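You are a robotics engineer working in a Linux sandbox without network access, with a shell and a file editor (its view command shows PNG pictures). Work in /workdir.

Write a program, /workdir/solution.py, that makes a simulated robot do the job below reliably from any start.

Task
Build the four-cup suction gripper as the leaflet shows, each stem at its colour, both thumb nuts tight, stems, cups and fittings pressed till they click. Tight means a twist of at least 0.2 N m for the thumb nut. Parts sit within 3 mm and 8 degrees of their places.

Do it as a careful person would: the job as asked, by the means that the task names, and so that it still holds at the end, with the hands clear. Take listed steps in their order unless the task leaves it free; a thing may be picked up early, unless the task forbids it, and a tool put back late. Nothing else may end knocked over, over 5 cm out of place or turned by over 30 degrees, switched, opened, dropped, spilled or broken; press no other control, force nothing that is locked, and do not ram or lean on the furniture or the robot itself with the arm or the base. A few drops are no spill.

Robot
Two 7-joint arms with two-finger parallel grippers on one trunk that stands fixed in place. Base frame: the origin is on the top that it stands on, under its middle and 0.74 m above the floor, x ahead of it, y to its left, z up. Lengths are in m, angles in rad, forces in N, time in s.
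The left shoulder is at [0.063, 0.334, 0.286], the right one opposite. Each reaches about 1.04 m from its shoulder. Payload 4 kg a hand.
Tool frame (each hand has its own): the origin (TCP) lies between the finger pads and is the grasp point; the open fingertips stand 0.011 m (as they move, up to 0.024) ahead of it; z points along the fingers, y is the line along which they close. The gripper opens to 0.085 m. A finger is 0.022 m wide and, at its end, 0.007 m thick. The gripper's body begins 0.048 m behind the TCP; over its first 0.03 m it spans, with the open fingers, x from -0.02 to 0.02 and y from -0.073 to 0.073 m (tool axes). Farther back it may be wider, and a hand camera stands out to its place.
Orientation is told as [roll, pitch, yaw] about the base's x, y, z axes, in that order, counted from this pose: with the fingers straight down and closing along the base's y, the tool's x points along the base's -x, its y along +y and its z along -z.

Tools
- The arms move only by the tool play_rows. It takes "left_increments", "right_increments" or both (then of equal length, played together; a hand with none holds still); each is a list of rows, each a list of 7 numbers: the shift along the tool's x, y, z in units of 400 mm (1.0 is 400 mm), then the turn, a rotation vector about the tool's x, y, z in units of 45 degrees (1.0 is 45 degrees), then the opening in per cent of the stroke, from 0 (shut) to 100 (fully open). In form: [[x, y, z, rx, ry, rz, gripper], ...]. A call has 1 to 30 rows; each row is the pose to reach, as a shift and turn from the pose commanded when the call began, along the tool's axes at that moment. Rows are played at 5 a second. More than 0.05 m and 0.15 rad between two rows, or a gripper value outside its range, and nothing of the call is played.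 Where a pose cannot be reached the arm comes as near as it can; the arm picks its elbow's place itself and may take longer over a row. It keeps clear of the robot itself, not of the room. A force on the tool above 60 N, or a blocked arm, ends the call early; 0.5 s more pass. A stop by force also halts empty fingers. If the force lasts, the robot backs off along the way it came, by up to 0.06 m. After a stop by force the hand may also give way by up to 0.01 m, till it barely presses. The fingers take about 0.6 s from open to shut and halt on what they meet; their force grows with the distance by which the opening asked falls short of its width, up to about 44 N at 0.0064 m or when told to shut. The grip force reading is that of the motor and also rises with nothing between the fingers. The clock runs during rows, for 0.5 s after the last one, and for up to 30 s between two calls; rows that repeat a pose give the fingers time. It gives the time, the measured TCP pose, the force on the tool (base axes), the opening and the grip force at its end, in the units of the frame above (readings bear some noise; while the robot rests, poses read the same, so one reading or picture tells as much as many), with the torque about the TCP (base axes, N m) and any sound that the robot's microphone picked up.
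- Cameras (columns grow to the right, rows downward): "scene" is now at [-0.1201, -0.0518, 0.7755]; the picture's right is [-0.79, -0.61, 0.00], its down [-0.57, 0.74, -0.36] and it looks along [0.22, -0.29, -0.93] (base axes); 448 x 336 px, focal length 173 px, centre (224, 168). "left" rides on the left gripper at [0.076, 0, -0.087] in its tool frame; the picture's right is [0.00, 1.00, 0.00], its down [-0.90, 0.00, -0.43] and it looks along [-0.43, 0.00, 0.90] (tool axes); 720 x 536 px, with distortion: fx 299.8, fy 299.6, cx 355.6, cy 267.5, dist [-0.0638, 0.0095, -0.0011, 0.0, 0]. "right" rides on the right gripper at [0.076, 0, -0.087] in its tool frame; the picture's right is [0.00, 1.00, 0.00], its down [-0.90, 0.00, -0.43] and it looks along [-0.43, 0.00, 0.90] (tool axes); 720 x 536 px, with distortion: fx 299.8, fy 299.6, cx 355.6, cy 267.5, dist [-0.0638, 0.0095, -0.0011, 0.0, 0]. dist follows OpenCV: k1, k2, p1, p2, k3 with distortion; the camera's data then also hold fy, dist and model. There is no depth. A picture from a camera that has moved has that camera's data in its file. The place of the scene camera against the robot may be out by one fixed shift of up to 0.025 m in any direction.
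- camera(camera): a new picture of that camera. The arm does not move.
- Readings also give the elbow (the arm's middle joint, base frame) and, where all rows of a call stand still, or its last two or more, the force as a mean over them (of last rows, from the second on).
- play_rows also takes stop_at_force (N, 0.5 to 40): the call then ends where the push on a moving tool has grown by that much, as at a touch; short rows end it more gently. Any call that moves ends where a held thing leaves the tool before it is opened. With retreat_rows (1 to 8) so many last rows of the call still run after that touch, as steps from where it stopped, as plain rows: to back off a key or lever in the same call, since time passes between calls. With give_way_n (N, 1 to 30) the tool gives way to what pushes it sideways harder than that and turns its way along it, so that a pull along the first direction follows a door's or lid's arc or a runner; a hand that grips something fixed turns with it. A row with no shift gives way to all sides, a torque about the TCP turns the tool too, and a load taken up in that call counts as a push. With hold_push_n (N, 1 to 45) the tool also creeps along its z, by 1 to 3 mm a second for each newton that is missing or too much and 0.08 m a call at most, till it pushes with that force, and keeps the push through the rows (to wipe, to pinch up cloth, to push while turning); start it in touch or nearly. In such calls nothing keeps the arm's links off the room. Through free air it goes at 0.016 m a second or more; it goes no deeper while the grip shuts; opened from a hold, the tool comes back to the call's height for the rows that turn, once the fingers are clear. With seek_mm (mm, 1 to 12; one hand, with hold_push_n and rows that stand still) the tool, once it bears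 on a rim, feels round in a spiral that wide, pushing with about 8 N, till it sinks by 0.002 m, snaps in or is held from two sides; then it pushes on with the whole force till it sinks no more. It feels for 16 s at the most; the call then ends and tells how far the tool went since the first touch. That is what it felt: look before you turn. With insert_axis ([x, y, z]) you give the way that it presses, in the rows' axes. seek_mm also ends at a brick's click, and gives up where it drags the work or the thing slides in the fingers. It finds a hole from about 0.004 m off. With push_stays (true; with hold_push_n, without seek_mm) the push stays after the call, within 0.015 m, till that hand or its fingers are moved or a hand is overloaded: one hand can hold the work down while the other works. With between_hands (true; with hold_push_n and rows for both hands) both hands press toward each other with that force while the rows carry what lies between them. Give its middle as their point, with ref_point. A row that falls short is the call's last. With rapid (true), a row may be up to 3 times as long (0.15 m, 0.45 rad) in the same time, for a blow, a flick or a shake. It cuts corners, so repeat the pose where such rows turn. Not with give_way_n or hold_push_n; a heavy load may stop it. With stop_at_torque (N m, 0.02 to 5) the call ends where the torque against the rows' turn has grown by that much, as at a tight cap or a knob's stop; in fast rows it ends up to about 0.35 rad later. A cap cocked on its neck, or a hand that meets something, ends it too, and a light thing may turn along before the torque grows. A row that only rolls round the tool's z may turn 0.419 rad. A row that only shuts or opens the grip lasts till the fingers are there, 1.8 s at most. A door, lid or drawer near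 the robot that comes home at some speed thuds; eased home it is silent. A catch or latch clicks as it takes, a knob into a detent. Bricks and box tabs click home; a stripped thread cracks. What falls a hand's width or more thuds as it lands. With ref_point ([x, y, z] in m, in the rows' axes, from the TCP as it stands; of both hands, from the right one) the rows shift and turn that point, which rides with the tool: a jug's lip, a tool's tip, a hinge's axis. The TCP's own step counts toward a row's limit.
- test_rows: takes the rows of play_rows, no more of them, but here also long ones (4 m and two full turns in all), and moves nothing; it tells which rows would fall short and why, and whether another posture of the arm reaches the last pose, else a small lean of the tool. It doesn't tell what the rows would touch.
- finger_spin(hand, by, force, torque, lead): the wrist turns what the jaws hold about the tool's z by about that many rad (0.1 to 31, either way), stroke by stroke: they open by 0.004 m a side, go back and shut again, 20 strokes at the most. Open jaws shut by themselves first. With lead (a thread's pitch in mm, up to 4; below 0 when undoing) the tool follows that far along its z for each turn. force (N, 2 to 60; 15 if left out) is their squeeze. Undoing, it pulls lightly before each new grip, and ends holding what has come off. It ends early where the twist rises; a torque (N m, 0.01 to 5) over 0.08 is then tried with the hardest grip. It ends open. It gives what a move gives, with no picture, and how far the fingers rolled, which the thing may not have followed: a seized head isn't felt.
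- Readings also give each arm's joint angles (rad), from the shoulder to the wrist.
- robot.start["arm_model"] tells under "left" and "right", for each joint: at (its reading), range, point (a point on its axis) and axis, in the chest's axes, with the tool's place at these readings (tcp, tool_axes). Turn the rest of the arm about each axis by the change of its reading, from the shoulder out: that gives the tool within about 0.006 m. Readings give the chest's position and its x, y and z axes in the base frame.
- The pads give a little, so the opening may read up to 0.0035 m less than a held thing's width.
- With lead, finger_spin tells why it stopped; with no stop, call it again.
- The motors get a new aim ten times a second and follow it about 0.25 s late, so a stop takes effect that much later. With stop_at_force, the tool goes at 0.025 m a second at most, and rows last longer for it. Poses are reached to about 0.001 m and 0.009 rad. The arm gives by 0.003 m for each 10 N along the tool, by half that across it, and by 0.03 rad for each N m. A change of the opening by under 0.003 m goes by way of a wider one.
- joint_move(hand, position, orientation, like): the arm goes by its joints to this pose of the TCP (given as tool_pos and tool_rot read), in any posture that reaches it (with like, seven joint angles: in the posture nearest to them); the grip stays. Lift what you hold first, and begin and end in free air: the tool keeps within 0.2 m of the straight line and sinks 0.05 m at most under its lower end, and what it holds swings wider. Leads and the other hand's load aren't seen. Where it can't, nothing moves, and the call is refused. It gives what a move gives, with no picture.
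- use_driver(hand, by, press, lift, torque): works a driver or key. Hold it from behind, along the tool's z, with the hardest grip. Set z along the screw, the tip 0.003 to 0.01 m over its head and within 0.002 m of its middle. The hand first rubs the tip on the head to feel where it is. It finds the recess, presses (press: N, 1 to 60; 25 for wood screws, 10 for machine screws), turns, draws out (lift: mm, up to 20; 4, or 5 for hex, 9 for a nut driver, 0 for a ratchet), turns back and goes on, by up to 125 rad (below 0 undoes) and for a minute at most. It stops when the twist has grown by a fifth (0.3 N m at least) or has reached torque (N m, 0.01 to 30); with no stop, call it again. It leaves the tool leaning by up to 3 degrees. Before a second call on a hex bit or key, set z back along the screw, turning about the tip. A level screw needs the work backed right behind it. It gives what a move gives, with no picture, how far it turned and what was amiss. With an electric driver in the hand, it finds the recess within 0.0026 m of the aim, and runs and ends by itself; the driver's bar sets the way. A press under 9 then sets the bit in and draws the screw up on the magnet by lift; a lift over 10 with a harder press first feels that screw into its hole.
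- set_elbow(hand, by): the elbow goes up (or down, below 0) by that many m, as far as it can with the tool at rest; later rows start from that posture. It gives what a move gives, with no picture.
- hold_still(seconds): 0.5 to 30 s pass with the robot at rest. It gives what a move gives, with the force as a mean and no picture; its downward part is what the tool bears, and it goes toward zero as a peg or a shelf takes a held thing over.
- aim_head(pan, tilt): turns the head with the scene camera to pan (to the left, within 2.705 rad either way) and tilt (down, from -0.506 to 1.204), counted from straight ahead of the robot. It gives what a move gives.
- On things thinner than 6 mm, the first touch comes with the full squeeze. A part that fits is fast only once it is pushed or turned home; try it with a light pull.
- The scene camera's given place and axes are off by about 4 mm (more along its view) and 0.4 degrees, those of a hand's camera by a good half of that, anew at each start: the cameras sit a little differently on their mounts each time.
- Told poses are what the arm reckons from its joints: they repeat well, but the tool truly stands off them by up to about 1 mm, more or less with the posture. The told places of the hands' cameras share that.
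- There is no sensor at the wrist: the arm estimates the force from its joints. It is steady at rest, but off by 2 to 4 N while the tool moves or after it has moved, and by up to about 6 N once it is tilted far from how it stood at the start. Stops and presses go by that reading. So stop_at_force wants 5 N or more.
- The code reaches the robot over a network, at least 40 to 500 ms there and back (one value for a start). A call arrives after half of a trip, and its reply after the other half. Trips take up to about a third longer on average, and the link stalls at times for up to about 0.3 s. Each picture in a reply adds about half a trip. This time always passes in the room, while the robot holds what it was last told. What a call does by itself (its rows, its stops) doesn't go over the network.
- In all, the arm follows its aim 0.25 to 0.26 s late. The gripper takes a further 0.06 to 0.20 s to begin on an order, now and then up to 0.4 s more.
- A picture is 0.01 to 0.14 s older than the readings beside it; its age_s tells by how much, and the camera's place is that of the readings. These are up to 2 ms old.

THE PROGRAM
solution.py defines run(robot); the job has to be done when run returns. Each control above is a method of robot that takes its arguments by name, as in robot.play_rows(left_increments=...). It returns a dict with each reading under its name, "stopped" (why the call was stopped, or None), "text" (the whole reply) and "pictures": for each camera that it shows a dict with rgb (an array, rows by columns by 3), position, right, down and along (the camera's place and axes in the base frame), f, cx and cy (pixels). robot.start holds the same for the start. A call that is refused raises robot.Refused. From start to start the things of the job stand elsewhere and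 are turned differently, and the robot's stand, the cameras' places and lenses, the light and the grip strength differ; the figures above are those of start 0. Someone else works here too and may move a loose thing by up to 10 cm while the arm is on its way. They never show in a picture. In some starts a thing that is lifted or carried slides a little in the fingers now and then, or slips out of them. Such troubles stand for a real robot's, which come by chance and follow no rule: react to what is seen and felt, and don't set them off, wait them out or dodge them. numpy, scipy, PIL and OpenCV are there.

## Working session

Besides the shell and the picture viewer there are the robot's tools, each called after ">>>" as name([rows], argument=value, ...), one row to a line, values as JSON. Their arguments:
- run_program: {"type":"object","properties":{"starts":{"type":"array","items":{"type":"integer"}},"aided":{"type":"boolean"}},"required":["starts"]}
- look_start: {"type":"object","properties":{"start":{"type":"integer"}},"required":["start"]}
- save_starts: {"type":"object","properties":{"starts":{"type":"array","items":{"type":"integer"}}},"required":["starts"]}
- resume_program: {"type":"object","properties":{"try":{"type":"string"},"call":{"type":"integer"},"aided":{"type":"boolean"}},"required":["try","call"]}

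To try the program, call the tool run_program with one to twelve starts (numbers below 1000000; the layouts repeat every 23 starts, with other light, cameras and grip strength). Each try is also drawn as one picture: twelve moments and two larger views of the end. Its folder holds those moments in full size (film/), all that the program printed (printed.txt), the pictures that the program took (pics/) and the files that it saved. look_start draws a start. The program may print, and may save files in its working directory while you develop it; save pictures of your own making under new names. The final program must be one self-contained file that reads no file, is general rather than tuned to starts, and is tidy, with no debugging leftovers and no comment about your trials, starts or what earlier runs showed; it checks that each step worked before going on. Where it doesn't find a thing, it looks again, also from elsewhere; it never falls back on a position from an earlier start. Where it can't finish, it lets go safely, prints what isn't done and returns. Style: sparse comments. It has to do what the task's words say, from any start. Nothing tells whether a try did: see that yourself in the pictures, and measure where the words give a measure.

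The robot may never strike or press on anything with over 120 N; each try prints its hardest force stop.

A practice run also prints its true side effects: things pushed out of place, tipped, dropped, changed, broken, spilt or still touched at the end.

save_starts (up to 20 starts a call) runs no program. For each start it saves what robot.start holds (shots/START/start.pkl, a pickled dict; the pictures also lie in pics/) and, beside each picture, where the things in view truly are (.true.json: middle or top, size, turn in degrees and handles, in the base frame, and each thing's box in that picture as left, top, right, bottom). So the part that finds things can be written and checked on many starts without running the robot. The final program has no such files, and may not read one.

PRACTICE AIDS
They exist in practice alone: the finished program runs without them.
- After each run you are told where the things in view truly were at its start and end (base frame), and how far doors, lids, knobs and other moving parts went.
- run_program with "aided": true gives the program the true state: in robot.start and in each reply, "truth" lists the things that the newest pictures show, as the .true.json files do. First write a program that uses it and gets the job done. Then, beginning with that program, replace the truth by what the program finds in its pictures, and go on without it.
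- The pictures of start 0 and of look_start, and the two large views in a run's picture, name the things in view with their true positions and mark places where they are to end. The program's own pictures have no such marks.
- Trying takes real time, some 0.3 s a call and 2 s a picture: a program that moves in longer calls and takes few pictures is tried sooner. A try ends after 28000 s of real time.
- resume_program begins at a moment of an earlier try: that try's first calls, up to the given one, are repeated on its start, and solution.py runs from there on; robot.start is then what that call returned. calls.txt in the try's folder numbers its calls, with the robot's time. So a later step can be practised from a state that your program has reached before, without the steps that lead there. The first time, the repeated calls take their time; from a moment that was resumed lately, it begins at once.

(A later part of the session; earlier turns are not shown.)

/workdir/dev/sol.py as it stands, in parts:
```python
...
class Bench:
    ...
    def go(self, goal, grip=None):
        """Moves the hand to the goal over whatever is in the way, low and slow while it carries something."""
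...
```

>>> run_program(starts=[23,24,25,26,27,28], aided=true)

```text
start 23: the program ran to its end; ended at 251 s after 114 calls; force stops 0; side effects: none; picture: runs/020_start23/film.png
truly, at the start (base frame, m): gripper body middle [0.189, -0.304, 0.03], turned 86.0 degrees; filter plug middle [0.247, -0.725, 0.015], turned -90.0 degrees; filter plug middle [0.29, -0.695, 0.015], turned -90.0 degrees; filter plug middle [0.29, -0.545, 0.015], turned -90.0 degrees; filter plug middle [0.247, -0.515, 0.015], turned -90.0 degrees; gasket middle [0.196, -0.62, 0.022], turned 90.0 degrees; port plate middle [0.114, -0.62, 0.025], turned 90.0 degrees; thumb nut middle [0.248, -0.65, 0.016], turned -90.0 degrees; thumb nut middle [0.248, -0.59, 0.016], turned -90.0 degrees; hose coupler middle [0.264, -0.074, 0.031], turned 86.0 degrees; vacuum sensor middle [0.268, -0.004, 0.029], turned 86.0 degrees; brass silencer middle [0.273, 0.066, 0.033], turned 86.0 degrees; red cup stem middle [0.126, 0.035, 0.038], turned 86.0 degrees; green cup stem middle [0.13, 0.095, 0.038], turned 86.0 degrees; bellows cup middle [0.19, -0.089, 0.025], turned -94.0 degrees; bellows cup middle [0.194, -0.029, 0.025], turned -94.0 degrees
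truly, at the end (base frame, m): gripper body middle [0.311, -0.312, 0.03], turned 90.0 degrees; filter plug middle [0.312, -0.409, 0.027], turned -131.0 degrees; filter plug middle [0.312, -0.345, 0.027], turned -142.0 degrees; filter plug middle [0.312, -0.28, 0.027], turned -22.0 degrees; filter plug middle [0.311, -0.216, 0.027], turned -40.0 degrees; gasket middle [0.276, -0.312, 0.029], turned 91.0 degrees; port plate middle [0.114, -0.62, 0.025], turned 90.0 degrees; hose coupler middle [0.264, -0.074, 0.031], turned 86.0 degrees; vacuum sensor middle [0.268, -0.004, 0.029], turned 86.0 degrees; brass silencer middle [0.273, 0.066, 0.033], turned 86.0 degrees; red cup stem middle [0.126, 0.035, 0.038], turned 86.0 degrees; yellow cup stem middle [0.118, -0.084, 0.038], turned 86.0 degrees; green cup stem middle [0.13, 0.095, 0.038], turned 86.0 degrees; bellows cup middle [0.19, -0.089, 0.025], turned -94.0 degrees; bellows cup middle [0.194, -0.029, 0.025], turned -94.0 degrees; bellows cup middle [0.198, 0.031, 0.025], turned -94.0 degrees
#82 filter plug: it is not where it was; trying again
#112 Stopped: there is no place to put the gasket down. Not done: gasket, port plate, thumb nuts, fittings, stems, cups, putting the gripper back.

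start 24: the program ran to its end; ended at 943 s after 455 calls; force stops 0; side effects: none; picture: runs/020_start24/film.png
truly, at the start (base frame, m): gripper body middle [0.203, -0.313, 0.03], turned 97.0 degrees; filter plug middle [0.228, -0.727, 0.015], turned -93.0 degrees; filter plug middle [0.273, -0.699, 0.015], turned -93.0 degrees; filter plug middle [0.282, -0.549, 0.015], turned -93.0 degrees; filter plug middle [0.241, -0.517, 0.015], turned -93.0 degrees; gasket middle [0.184, -0.619, 0.022], turned 87.0 degrees; port plate middle [0.102, -0.614, 0.025], turned 87.0 degrees; thumb nut middle [0.234, -0.652, 0.016], turned -93.0 degrees; thumb nut middle [0.237, -0.592, 0.016], turned -93.0 degrees; hose coupler middle [0.26, -0.085, 0.031], turned 86.0 degrees; vacuum sensor middle [0.264, -0.015, 0.029], turned 86.0 degrees; brass silencer middle [0.269, 0.055, 0.033], turned 86.0 degrees; red cup stem middle [0.122, 0.024, 0.038], turned 86.0 degrees; yellow cup stem middle [0.114, -0.095, 0.038], turned 86.0 degrees; green cup stem middle [0.126, 0.084, 0.038], turned 86.0 degrees; blue cup stem middle [0.118, -0.035, 0.038], turned 86.0 degrees
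truly, at the end (base frame, m): gripper body middle [0.311, -0.318, 0.03], turned 90.0 degrees; filter plug middle [0.312, -0.414, 0.027], turned -140.0 degrees; filter plug middle [0.312, -0.35, 0.027], turned -131.0 degrees; filter plug middle [0.312, -0.286, 0.027], turned -141.0 degrees; filter plug middle [0.31, -0.222, 0.027], turned -38.0 degrees; port plate middle [0.312, -0.318, 0.043], turned 90.0 degrees; thumb nut middle [0.311, -0.382, 0.056], turned -127.0 degrees; thumb nut middle [0.311, -0.254, 0.056], turned -104.0 degrees; hose coupler middle [0.312, -0.446, 0.046], turned 75.0 degrees; vacuum sensor middle [0.312, -0.318, 0.057], turned 78.0 degrees; brass silencer middle [0.299, 0.16, 0.008], turned -92.0 degrees; yellow cup stem middle [0.114, -0.095, 0.038], turned 86.0 degrees; bellows cup middle [0.186, -0.1, 0.025], turned -94.0 degrees; bellows cup middle [0.193, 0.02, 0.025], turned -94.0 degrees; bellows cup middle [0.197, 0.08, 0.025], turned -94.0 degrees; parts board middle [0.19, -0.619, 0.01], turned 87.0 degrees
#315 brass silencer: it slipped out of the fingers; trying again
#363 brass silencer: the fingers did not get hold of it; trying again
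#372 brass silencer: there is no room for the fingers; trying again
#380 brass silencer: there is no room for the fingers; trying again
#388 brass silencer: there is no room for the fingers; trying again
#396 brass silencer: there is no room for the fingers; trying again
#404 brass silencer: there is no room for the fingers; trying again
#412 brass silencer: there is no room for the fingers; trying again
#420 brass silencer: there is no room for the fingers; trying again
#428 brass silencer: there is no room for the fingers; trying again
#436 brass silencer: there is no room for the fingers; trying again
#444 brass silencer: there is no room for the fingers; trying again
#452 brass silencer: there is no room for the fingers; trying again
#454 Stopped: the brass silencer could not be fitted. Not done: fittings, stems, cups, putting the gripper back.

start 25: the program ran to its end; ended at 209 s after 62 calls; force stops 0; side effects: none; picture: runs/020_start25/film.png
truly, at the start (base frame, m): gripper body middle [0.183, -0.319, 0.03], turned 87.0 degrees; filter plug middle [0.242, -0.721, 0.015], turned -92.0 degrees; filter plug middle [0.286, -0.693, 0.015], turned -92.0 degrees; filter plug middle [0.291, -0.543, 0.015], turned -92.0 degrees; filter plug middle [0.249, -0.512, 0.015], turned -92.0 degrees; gasket middle [0.195, -0.615, 0.022], turned 88.0 degrees; port plate middle [0.113, -0.612, 0.025], turned 88.0 degrees; thumb nut middle [0.246, -0.646, 0.016], turned -92.0 degrees; thumb nut middle [0.248, -0.587, 0.016], turned -92.0 degrees; hose coupler middle [0.264, -0.073, 0.031], turned 86.0 degrees; vacuum sensor middle [0.269, -0.003, 0.029], turned 86.0 degrees; brass silencer middle [0.274, 0.067, 0.033], turned 86.0 degrees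; red cup stem middle [0.127, 0.037, 0.038], turned 86.0 degrees; yellow cup stem middle [0.118, -0.082, 0.038], turned 86.0 degrees; green cup stem middle [0.131, 0.097, 0.038], turned 86.0 degrees; blue cup stem middle [0.123, -0.023, 0.038], turned 86.0 degrees
truly, at the end (base frame, m): gripper body middle [0.311, -0.313, 0.03], turned 90.0 degrees; filter plug middle [0.242, -0.721, 0.015], turned -92.0 degrees; filter plug middle [0.286, -0.693, 0.015], turned -92.0 degrees; filter plug middle [0.291, -0.543, 0.015], turned -92.0 degrees; filter plug middle [0.249, -0.512, 0.015], turned -92.0 degrees; gasket middle [0.195, -0.615, 0.022], turned 88.0 degrees; port plate middle [0.113, -0.612, 0.025], turned 88.0 degrees; thumb nut middle [0.246, -0.646, 0.016], turned -92.0 degrees; thumb nut middle [0.248, -0.587, 0.016], turned -92.0 degrees; hose coupler middle [0.264, -0.073, 0.031], turned 86.0 degrees; vacuum sensor middle [0.269, -0.003, 0.029], turned 86.0 degrees; brass silencer middle [0.274, 0.067, 0.033], turned 86.0 degrees; red cup stem middle [0.127, 0.037, 0.038], turned 86.0 degrees; yellow cup stem middle [0.118, -0.082, 0.038], turned 86.0 degrees; green cup stem middle [0.131, 0.097, 0.038], turned 86.0 degrees; blue cup stem middle [0.123, -0.023, 0.038], turned 86.0 degrees
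#61 Stopped: the body could not be brought within reach. Not done: finding the parts, filter plugs, gasket, port plate, thumb nuts, fittings, stems, cups, putting the gripper back.

start 26: the program ran to its end; ended at 821 s after 374 calls; force stops 0; side effects: none; picture: runs/020_start26/film.png
truly, at the start (base frame, m): gripper body middle [0.218, -0.291, 0.03], turned 93.0 degrees; filter plug middle [0.238, -0.722, 0.015], turned -93.0 degrees; filter plug middle [0.283, -0.694, 0.015], turned -93.0 degrees; filter plug middle [0.29, -0.544, 0.015], turned -93.0 degrees; filter plug middle [0.248, -0.512, 0.015], turned -93.0 degrees; gasket middle [0.192, -0.615, 0.022], turned 87.0 degrees; port plate middle [0.11, -0.611, 0.025], turned 87.0 degrees; thumb nut middle [0.243, -0.647, 0.016], turned -93.0 degrees; thumb nut middle [0.246, -0.587, 0.016], turned -93.0 degrees; hose coupler middle [0.267, -0.07, 0.031], turned 90.0 degrees; vacuum sensor middle [0.267, 0.0, 0.029], turned 90.0 degrees; brass silencer middle [0.267, 0.07, 0.033], turned 90.0 degrees; red cup stem middle [0.122, 0.03, 0.038], turned 90.0 degrees; yellow cup stem middle [0.122, -0.09, 0.038], turned 90.0 degrees; green cup stem middle [0.122, 0.09, 0.038], turned 90.0 degrees; blue cup stem middle [0.122, -0.03, 0.038], turned 90.0 degrees
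truly, at the end (base frame, m): gripper body middle [0.333, -0.341, 0.03], turned 101.0 degrees; gasket middle [0.333, -0.341, 0.037], turned 101.0 degrees; port plate middle [0.333, -0.341, 0.043], turned 101.0 degrees; thumb nut middle [0.242, -0.649, 0.016], turned -93.0 degrees; thumb nut middle [0.321, -0.279, 0.056], turned -86.0 degrees; hose coupler middle [0.267, -0.07, 0.031], turned 90.0 degrees; vacuum sensor middle [0.267, 0.0, 0.029], turned 90.0 degrees; brass silencer middle [0.267, 0.07, 0.033], turned 90.0 degrees; red cup stem middle [0.122, 0.03, 0.038], turned 90.0 degrees; yellow cup stem middle [0.122, -0.09, 0.038], turned 90.0 degrees; green cup stem middle [0.122, 0.09, 0.038], turned 90.0 degrees; blue cup stem middle [0.122, -0.03, 0.038], turned 90.0 degrees; bellows cup middle [0.194, -0.09, 0.025], turned -90.0 degrees; bellows cup middle [0.194, -0.03, 0.025], turned -90.0 degrees; bellows cup middle [0.194, 0.03, 0.025], turned -90.0 degrees; bellows cup middle [0.194, 0.09, 0.025], turned -90.0 degrees
#135 thumb nut: it slipped out of the fingers; trying again
#230 thumb nut: it does not sit in its place; trying again
#250 thumb nut: it does not sit in its place; trying again
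#270 thumb nut: it does not sit in its place; trying again
#290 thumb nut: it does not sit in its place; trying again
#310 thumb nut: it does not sit in its place; trying again
#327 thumb nut: it slipped out of the fingers; trying again
#373 Stopped: the gripper body is nowhere to be seen. Not done: thumb nuts, fittings, stems, cups, putting the gripper back.

start 27: the program ran to its end; ended at 284 s after 121 calls; force stops 0; side effects: none; picture: runs/020_start27/film.png
truly, at the start (base frame, m): gripper body middle [0.187, -0.316, 0.03], turned 94.0 degrees; filter plug middle [0.247, -0.725, 0.015], turned -90.0 degrees; filter plug middle [0.29, -0.695, 0.015], turned -90.0 degrees; filter plug middle [0.29, -0.545, 0.015], turned -90.0 degrees; filter plug middle [0.247, -0.515, 0.015], turned -90.0 degrees; gasket middle [0.196, -0.62, 0.022], turned 90.0 degrees; port plate middle [0.114, -0.62, 0.025], turned 90.0 degrees; thumb nut middle [0.248, -0.65, 0.016], turned -90.0 degrees; thumb nut middle [0.248, -0.59, 0.016], turned -90.0 degrees; hose coupler middle [0.268, -0.073, 0.031], turned 91.0 degrees; vacuum sensor middle [0.267, -0.003, 0.029], turned 91.0 degrees; brass silencer middle [0.265, 0.067, 0.033], turned 91.0 degrees; red cup stem middle [0.121, 0.023, 0.038], turned 91.0 degrees; yellow cup stem middle [0.124, -0.097, 0.038], turned 91.0 degrees; green cup stem middle [0.119, 0.083, 0.038], turned 91.0 degrees; blue cup stem middle [0.122, -0.037, 0.038], turned 91.0 degrees
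truly, at the end (base frame, m): gripper body middle [0.314, -0.31, 0.03], turned 90.0 degrees; filter plug middle [0.314, -0.406, 0.027], turned -141.0 degrees; filter plug middle [0.314, -0.342, 0.027], turned -124.0 degrees; filter plug middle [0.314, -0.277, 0.027], turned -141.0 degrees; filter plug middle [0.314, -0.214, 0.027], turned -141.0 degrees; gasket middle [0.279, -0.308, 0.029], turned 90.0 degrees; port plate middle [0.114, -0.62, 0.025], turned 90.0 degrees; thumb nut middle [0.248, -0.65, 0.016], turned -90.0 degrees; thumb nut middle [0.248, -0.59, 0.016], turned -90.0 degrees; hose coupler middle [0.268, -0.073, 0.031], turned 91.0 degrees; vacuum sensor middle [0.267, -0.003, 0.029], turned 91.0 degrees; brass silencer middle [0.265, 0.067, 0.033], turned 91.0 degrees; red cup stem middle [0.121, 0.023, 0.038], turned 91.0 degrees; green cup stem middle [0.119, 0.083, 0.038], turned 91.0 degrees; blue cup stem middle [0.122, -0.037, 0.038], turned 91.0 degrees; bellows cup middle [0.196, -0.095, 0.025], turned -89.0 degrees
#40 filter plug: it is not where it was; trying again
#119 Stopped: there is no place to put the gasket down. Not done: gasket, port plate, thumb nuts, fittings, stems, cups, putting the gripper back.

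start 28: the program ran to its end; ended at 952 s after 459 calls; force stops 0; side effects: none; picture: runs/020_start28/film.png
truly, at the start (base frame, m): gripper body middle [0.209, -0.324, 0.03], turned 94.0 degrees; filter plug middle [0.247, -0.725, 0.015], turned -90.0 degrees; filter plug middle [0.29, -0.695, 0.015], turned -90.0 degrees; filter plug middle [0.29, -0.545, 0.015], turned -90.0 degrees; filter plug middle [0.247, -0.515, 0.015], turned -90.0 degrees; gasket middle [0.196, -0.62, 0.022], turned 90.0 degrees; port plate middle [0.114, -0.62, 0.025], turned 90.0 degrees; thumb nut middle [0.248, -0.65, 0.016], turned -90.0 degrees; thumb nut middle [0.248, -0.59, 0.016], turned -90.0 degrees; hose coupler middle [0.255, -0.071, 0.031], turned 84.0 degrees; vacuum sensor middle [0.262, -0.001, 0.029], turned 84.0 degrees; brass silencer middle [0.27, 0.068, 0.033], turned 84.0 degrees; red cup stem middle [0.121, 0.044, 0.038], turned 84.0 degrees; yellow cup stem middle [0.109, -0.075, 0.038], turned 84.0 degrees; green cup stem middle [0.128, 0.104, 0.038], turned 84.0 degrees; blue cup stem middle [0.115, -0.016, 0.038], turned 84.0 degrees
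truly, at the end (base frame, m): gripper body middle [0.314, -0.312, 0.03], turned 90.0 degrees; filter plug middle [0.314, -0.28, 0.027], turned -140.0 degrees; filter plug middle [0.313, -0.216, 0.027], turned -39.0 degrees; gasket middle [0.314, -0.312, 0.036], turned 90.0 degrees; port plate middle [0.314, -0.313, 0.043], turned 91.0 degrees; thumb nut middle [0.315, -0.376, 0.056], turned -126.0 degrees; thumb nut middle [0.314, -0.248, 0.056], turned -107.0 degrees; hose coupler middle [0.255, -0.071, 0.031], turned 84.0 degrees; vacuum sensor middle [0.262, -0.001, 0.029], turned 84.0 degrees; brass silencer middle [0.27, 0.068, 0.033], turned 84.0 degrees; red cup stem middle [0.121, 0.044, 0.038], turned 84.0 degrees; yellow cup stem middle [0.109, -0.075, 0.038], turned 84.0 degrees; green cup stem middle [0.128, 0.104, 0.038], turned 84.0 degrees; blue cup stem middle [0.115, -0.016, 0.038], turned 84.0 degrees; bellows cup middle [0.18, -0.083, 0.025], turned -96.0 degrees; bellows cup middle [0.187, -0.023, 0.025], turned -96.0 degrees
#274 hose coupler: the hand did not get there; trying again
#288 hose coupler: the hand did not get there; trying again
#302 hose coupler: the hand did not get there; trying again
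#316 hose coupler: the hand did not get there; trying again
#330 hose coupler: the hand did not get there; trying again
#344 hose coupler: the hand did not get there; trying again
#358 hose coupler: the hand did not get there; trying again
#372 hose coupler: the hand did not get there; trying again
#386 hose coupler: the hand did not get there; trying again
#400 hose coupler: the hand did not get there; trying again
#414 hose coupler: the hand did not get there; trying again
#428 hose coupler: the hand did not get there; trying again
#442 hose coupler: the hand did not get there; trying again
#456 hose coupler: the hand did not get there; trying again
#458 Stopped: the hose coupler could not be fitted. Not done: fittings, stems, cups, putting the gripper back.
```

```bash
cd /workdir
cat > dev/tr.sh <<'E'
#!/bin/bash
# tr.sh 20 24 from to [width]
awk -v a=$3 -v b=$4 '/^#/{n=substr($1,2)+0} n>=a&&n<=b' /workdir/runs/$(printf %03d $1)_start$2/trace.txt | grep -v 'camera right' | sed -E 's/ T\[[^]]*\]//; s/, /,/g; s/stop_at_force/saf/; s/stop_at_torque/sat/; s/  +/ /g' | tr -d "'" | cut -c1-${5:-190}
E
chmod +x dev/tr.sh; dev/tr.sh 20 23 1 48 170; echo ...; dev/tr.sh 20 23 80 92; dev/tr.sh 20 23 102 114
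```

```text
#1 3.2 l p[449.3,400.4,279.8] r[-0.002,0.0,1.573] F[-0.6,0.3,-1.4] o0.0851 g0.0 
#2 8.1 r p[240.1,-599.4,159.7] r[0.0,-0.003,1.462] F[-0.3,-1.0,1.4] o0.0851 g0.1 
#4 11.5 r p[240.2,-600.1,159.8] r[0.0,0.002,2.562] F[-0.6,-0.7,-0.5] o0.0851 g0.0 
#6 15.0 r p[240.3,-600.4,159.7] r[0.002,-0.002,-2.619] F[-0.2,-0.8,-0.8] o0.0851 g0.1 
 find gasket 1s [(0.68,[198,-620,20],0),(0.64,[198,-747,20],0),(0.5,[198,-684,20],0),(0.49,[198,-652,20],0),(0.46,[198,-588,20],0)]
 find gasket 1s [(0.68,[198,-619,20],0),(0.47,[197,-491,20],0),(0.46,[197,-587,20],0),(0.44,[198,-650,20],0),(0.42,[197,-523,20],0)]
 find gasket 1s [(0.68,[196,-619,20],0),(0.54,[196,-681,20],0),(0.5,[196,-650,20],0),(0.48,[196,-714,20],0),(0.45,[196,-587,20],0)]
#8 20.1 r p[195.7,-658.7,100.2] r[-0.002,-0.002,-1.921] F[-0.1,-0.9,0.6] o0.0851 g0.1 
#10 23.8 r p[165.7,-638.9,90.5] r[0.0,-0.002,-3.14] F[1.5,-1.1,-0.2] o0.0851 g0.1 
#12 28.1 r p[195.5,-599.1,100.1] r[-0.003,0.002,1.569] F[-1.2,-1.8,-0.7] o0.0851 g0.0 
 find port plate 4s [(0.76,[114,-620,20],0),(0.54,[114,-556,20],0),(0.45,[113,-684,20],0),(0.36,[114,-492,20],0),(0.34,[114,-652,20],0)]
 calibrate | fit 0.95 [0.5,-0.0,-3.2,-2.3,4.4,2.8,-0.0,-0.0,2.1,-0.2,-0.0,2.5] ; merit 0.82 ; merit 0.79 ; merit 0.77 ; merit 0.80 ; merit 0.79 ; merit 0.81
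 find gasket 6s [(0.84,[196,-620,20],0),(0.52,[196,-684,20],0),(0.52,[196,-556,20],0),(0.48,[196,-652,20],0),(0.48,[196,-588,20],0)]
 find port plate 5s [(0.78,[114,-620,20],0),(0.56,[114,-556,20],0),(0.39,[114,-492,20],0),(0.29,[114,-588,20],0),(0.29,[114,-652,20],0)]
 find thumb nut 1s [(0.78,[248,-650,8],0),(0.75,[248,-590,8],0),(0.47,[122,-655,8],0)]
 find filter plug 1s [(0.75,[290,-695,8],0),(0.73,[247,-725,8],0),(0.69,[290,-545,8],0),(0.64,[247,-515,8],0),(0.34,[315,-640,8],0)]
 find board 4s [(0.37,[202,-620,0],0),(0.32,[258,-620,0],0),(0.3,[186,-620,0],0),(0.25,[232,-620,0],0),(0.2,[280,-621,0],0)]
#14 54.4 r p[240.4,-299.8,159.7] r[0.002,0.002,2.152] F[-0.8,-2.2,-0.1] o0.0851 g0.0 
#16 57.9 r p[240.3,-300.2,159.7] r[-0.002,0.0,-3.037] F[-0.4,-2.1,-0.2] o0.0851 g0.1 
#18 61.3 r p[240.0,-300.0,160.0] r[0.002,0.0,-1.932] F[-0.3,-1.1,-0.6] o0.0851 g0.0 
 find body 3s [(0.58,[189,-305,0],0),(0.38,[194,-241,0],0),(0.35,[185,-368,0],0),(0.27,[190,-286,0],0),(0.27,[188,-323,0],0)]
 find_body [189.2,-304.6,-0.0] tilt 0 ax [0.0,0.0,1.0] yaw 86.1 | 
#20 68.7 r p[239.8,-0.0,160.3] r[-0.002,0.001,-1.401] F[-0.8,-1.2,0.2] o0.0851 g0.0 
#22 72.1 r p[240.0,-0.2,159.4] r[0.0,-0.002,-2.497] F[-0.2,-1.2,0.4] o0.0851 g0.0 
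#24 75.6 r p[240.1,0.3,160.0] r[-0.003,0.0,2.681] F[-0.5,-0.2,0.2] o0.0851 g0.0 
 find board 4s [(0.59,[204,0,0],0),(0.47,[189,1,0],0),(0.42,[202,-28,0],0),(0.37,[206,26,0],0),(0.35,[188,-13,0],0)]
 find bellows cup 1s [(0.7,[198,31,8],0),(0.67,[202,90,8],0),(0.64,[190,-89,8],0),(0.63,[194,-29,8],0)]
 find red stem 1s [(0.58,[126,36,11],0)]
 find yellow stem 1s [(0.69,[118,-84,11],0),(0.25,[273,66,11],0),(0.24,[122,-24,11],0)]
 find green stem 1s [(0.49,[130,95,11],0)]
 find blue stem 1s [(0.52,[122,-24,11],0)]
 find vacuum sensor 1s [(0.73,[269,-4,11],0),(0.11,[273,9,11],0)]
 find hose coupler 1s [(0.57,[264,-74,11],0)]
 find brass silencer 1s [(0.67,[273,66,11],0)]
 find board 4s [(0.7,[204,0,0],0),(0.52,[189,1,0],0),(0.48,[202,-28,0],0),(0.46,[206,25,0],0),(0.4,[190,17,0],0)]
#26 95.1 r p[200.0,-719.8,159.6] r[-0.002,0.002,-3.14] F[-0.6,-0.8,-0.5] o0.0851 g0.0 
#27 99.5 l p[189.8,-278.6,85.7] r[0.0,0.438,1.503] F[2.2,-0.8,1.5] o0.0851 g0.0 
#28 102.3 l {saf: 10} p[188.9,-299.4,40.3] r[0.0,0.44,1.503] F[1.2,-0.7,2.1] o0.0851 g0.1 
#29 104.0 l p[188.9,-299.6,40.3] r[0.0,0.441,1.501] F[5.9,-0.5,0.9] o0.0539 g39.8 
#30 108.4 l p[310.7,-308.4,38.8] r[0.009,0.433,1.573] F[-2.2,-0.6,1.3] o0.0539 g39.8 
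#31 109.6 l p[315.3,-308.7,41.7] r[0.001,0.438,1.57] F[2.0,-0.7,1.6] o0.0847 g0.1 
#32 115.0 l p[450.5,398.4,279.8] r[0.0,-0.002,1.569] F[0.4,0.0,1.4] o0.0847 g0.0 
#33 119.4 r p[311.4,-304.1,160.0] r[0.002,-0.002,-1.972] F[0.4,-1.3,0.3] o0.0851 g0.0 
#35 122.9 r p[312.4,-304.6,160.3] r[0.0,0.0,-3.077] F[0.0,-1.5,-0.4] o0.0851 g0.1 
#37 126.4 r p[312.3,-305.0,159.9] r[-0.003,-0.002,2.11] F[-1.0,-1.1,-0.7] o0.0851 g0.1 
 find body 4s [(0.56,[312,-312,0],0),(0.36,[312,-248,0],0),(0.33,[312,-376,0],0),(0.26,[312,-339,0],0),(0.25,[312,-297,0],0)]
 find_body [311.6,-312.2,0.0] tilt 0 ax [0.0,0.0,1.0] yaw 90.1 | 
 install ======== filter plug 96
 grasp [246.9,-514.9,38.6] tilt 180 ax [0.0,0.0,-1.0] yaw -167.5 18
#39 133.9 r p[246.7,-515.0,74.4] r[0.002,-0.002,-2.923] F[0.2,-1.5,0.5] o0.0325 g0.2 
 confirm [247.3,-514.6,8.0] tilt 0 ax [0.0,0.0,1.0] yaw 27.5 | fit 0.93 [0.4,0.3,-0.0] ; merit 0.74
#41 135.0 r p[247.6,-514.1,62.0] r[0.002,0.0,-2.923] F[0.0,-1.6,0.0] o0.0325 g0.0 
#42 136.6 r {saf: 7} p[247.4,-514.7,38.9] r[0.002,-0.002,-2.923] F[-0.4,-0.9,0.3] o0.0325 g0.0 
#43 137.8 r p[247.3,-514.6,38.9] r[0.002,-0.002,-2.923] F[-0.4,-1.1,0.0] o0.0178 g39.7 
#44 139.0 r p[247.2,-514.6,58.4] r[0.002,-0.002,-2.923] F[-0.5,-0.8,-0.9] o0.0178 g40.5 
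#45 142.9 r p[311.4,-216.5,84.5] r[0.0,0.002,-2.095] F[0.5,0.1,0.1] o0.0178 g39.7 
 measure_hold [-0.0,-0.0,30.6] tilt 180 ax [0.0,0.0,-1.0] yaw 165.0
 measure_hold [-0.5,-0.3,30.6] tilt 180 ax [0.0,0.0,-1.0] yaw 165.0 | fit 0.73 [-0.3,-0.3,-0.0,-0.7,-19.1,-0.0]
 follow_body True [311.2,-311.9,0.0] tilt 0 ax [0.0,0.0,1.0] yaw 90.1 | fit 0.72 [0.3,0.4,-0.0,1.0]
#47 144.8 r p[311.2,-215.9,67.9] r[0.0,0.002,-2.095] F[0.2,-1.5,1.0] o0.0178 g39.9 
#48 146.6 r {saf: 6} p[311.2,-215.7,59.4] r[0.0,0.002,-2.095] F[0.6,-1.0,0.9] o0.0178 g39.8 
...
 pocket_filled -32 True | 
 install ======== filter plug -96
 grasp [246.8,-724.9,38.6] tilt 180 ax [0.0,-0.0,-1.0] yaw 174.8 18
#81 198.5 r p[246.2,-724.9,74.0] r[0.0,0.0,3.053] F[0.3,0.2,0.5] o0.0318 g0.0 
 confirm [246.8,-724.9,8.0] tilt 0 ax [0.0,0.0,1.0] yaw 174.8 | fit 0.03 [-0.4,1.3,0.0] ; merit 0.01
 !! filter plug: it is not where it was; trying again
#83 200.0 r p[246.1,-725.4,104.5] r[0.002,0.002,3.053] F[0.9,-0.1,-2.0] o0.0318 g0.0 
#84 201.0 r p[246.4,-724.6,129.9] r[0.002,0.002,3.053] F[-0.1,-2.0,-0.7] o0.0318 g0.0 
#85 204.3 r p[247.2,-725.1,159.6] r[0.0,0.0,-2.718] F[0.2,0.0,0.1] o0.0851 g0.1 
#87 207.8 r p[247.4,-725.2,159.9] r[0.001,-0.002,2.47] F[0.9,-0.1,-0.6] o0.0851 g0.1 
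#89 211.3 r p[247.0,-724.8,159.6] r[0.0,0.002,1.372] F[-0.4,-1.4,0.5] o0.0851 g0.0 
 spot 
 find filter plug 2s [(0.66,[282,-664,8],5),(0.53,[311,-467,3],35),(0.47,[297,-464,19],145),(0.47,[321,-473,8],35),(0.43,[309,-493,21],40)]
 spot True [282.6,-663.9,8.0] tilt 0 ax [0.0,0.0,1.0] yaw -0.0 standing True | 
 grasp [282.6,-663.9,38.6] tilt 180 ax [0.0,-0.0,-1.0] yaw 165.0 18
#91 217.3 r p[282.3,-663.7,73.9] r[0.002,-0.005,2.878] F[0.9,0.3,0.7] o0.0315 g0.0 
 confirm [282.9,-663.9,8.0] tilt 0 ax [0.0,0.0,1.0] yaw -0.0 | fit 0.94 [0.3,0.1,-0.0] ; merit 0.74
#102 231.5 r p[312.6,-409.0,79.0] r[-0.002,0.004,2.094] F[-0.6,-0.2,-2.3] o0.0245 g0.1 
#103 234.7 r p[312.1,-408.1,119.6] r[0.002,0.002,3.138] F[0.9,-0.5,-1.0] o0.0851 g0.0 
 pocket_filled -96 True | 
 install ======== gasket 0
 grasp [195.7,-620.0,37.3] tilt 180 ax [-0.0,-0.0,-1.0] yaw 90.0 52
#105 239.0 r p[195.5,-619.9,71.8] r[0.0,-0.004,1.569] F[-0.2,-0.3,1.6] o0.0665 g0.0 
 confirm [196.3,-620.2,20.0] tilt 0 ax [0.0,0.0,1.0] yaw 90.0 | fit 1.00 [0.6,-0.2,-0.0] ; merit 0.81
#107 240.1 r p[196.0,-620.3,60.2] r[-0.002,-0.005,1.569] F[0.1,-0.6,1.5] o0.0665 g0.0 
#108 241.7 r {saf: 7} p[196.2,-619.9,37.1] r[-0.002,-0.005,1.571] F[0.9,-1.8,2.0] o0.0665 g0.0 
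#109 242.7 r p[196.1,-619.8,37.2] r[0.004,0.002,1.571] F[0.9,-1.6,1.4] o0.0522 g23.8 
#110 243.9 r p[196.4,-620.2,57.6] r[0.004,0.004,1.571] F[0.8,0.1,-2.2] o0.0522 g23.1 
#111 247.9 r p[264.8,-310.6,118.6] r[0.004,0.002,1.571] F[-0.4,-1.3,-0.2] o0.0522 g23.6 
 measure_hold [0.0,0.0,17.3] tilt 180 ax [0.0,-0.0,-1.0] yaw -0.0
 measure_hold [-0.1,-0.3,16.6] tilt 180 ax [0.0,-0.0,-1.0] yaw -0.1 | fit 0.76 [-0.1,-0.3,-0.7,-1.9,-0.8,-1.2]
 follow_body True [311.7,-312.0,0.0] tilt 0 ax [0.0,0.0,1.0] yaw 90.3 | fit 0.70 [-0.3,0.1,-0.0,2.0]
 !! Stopped: there is no place to put the gasket down. Not done: gasket,port plate,thumb nuts,fittings,stems,cups,putting the gripper back.
#113 249.8 r p[264.7,-310.6,118.5] r[0.004,0.002,1.571] F[-0.6,-1.0,0.2] o0.0592 g0.1 
#114 250.8 r p[264.5,-310.9,138.3] r[0.004,0.004,1.571] F[-0.4,-0.4,-1.1] o0.0592 g0.0 
```

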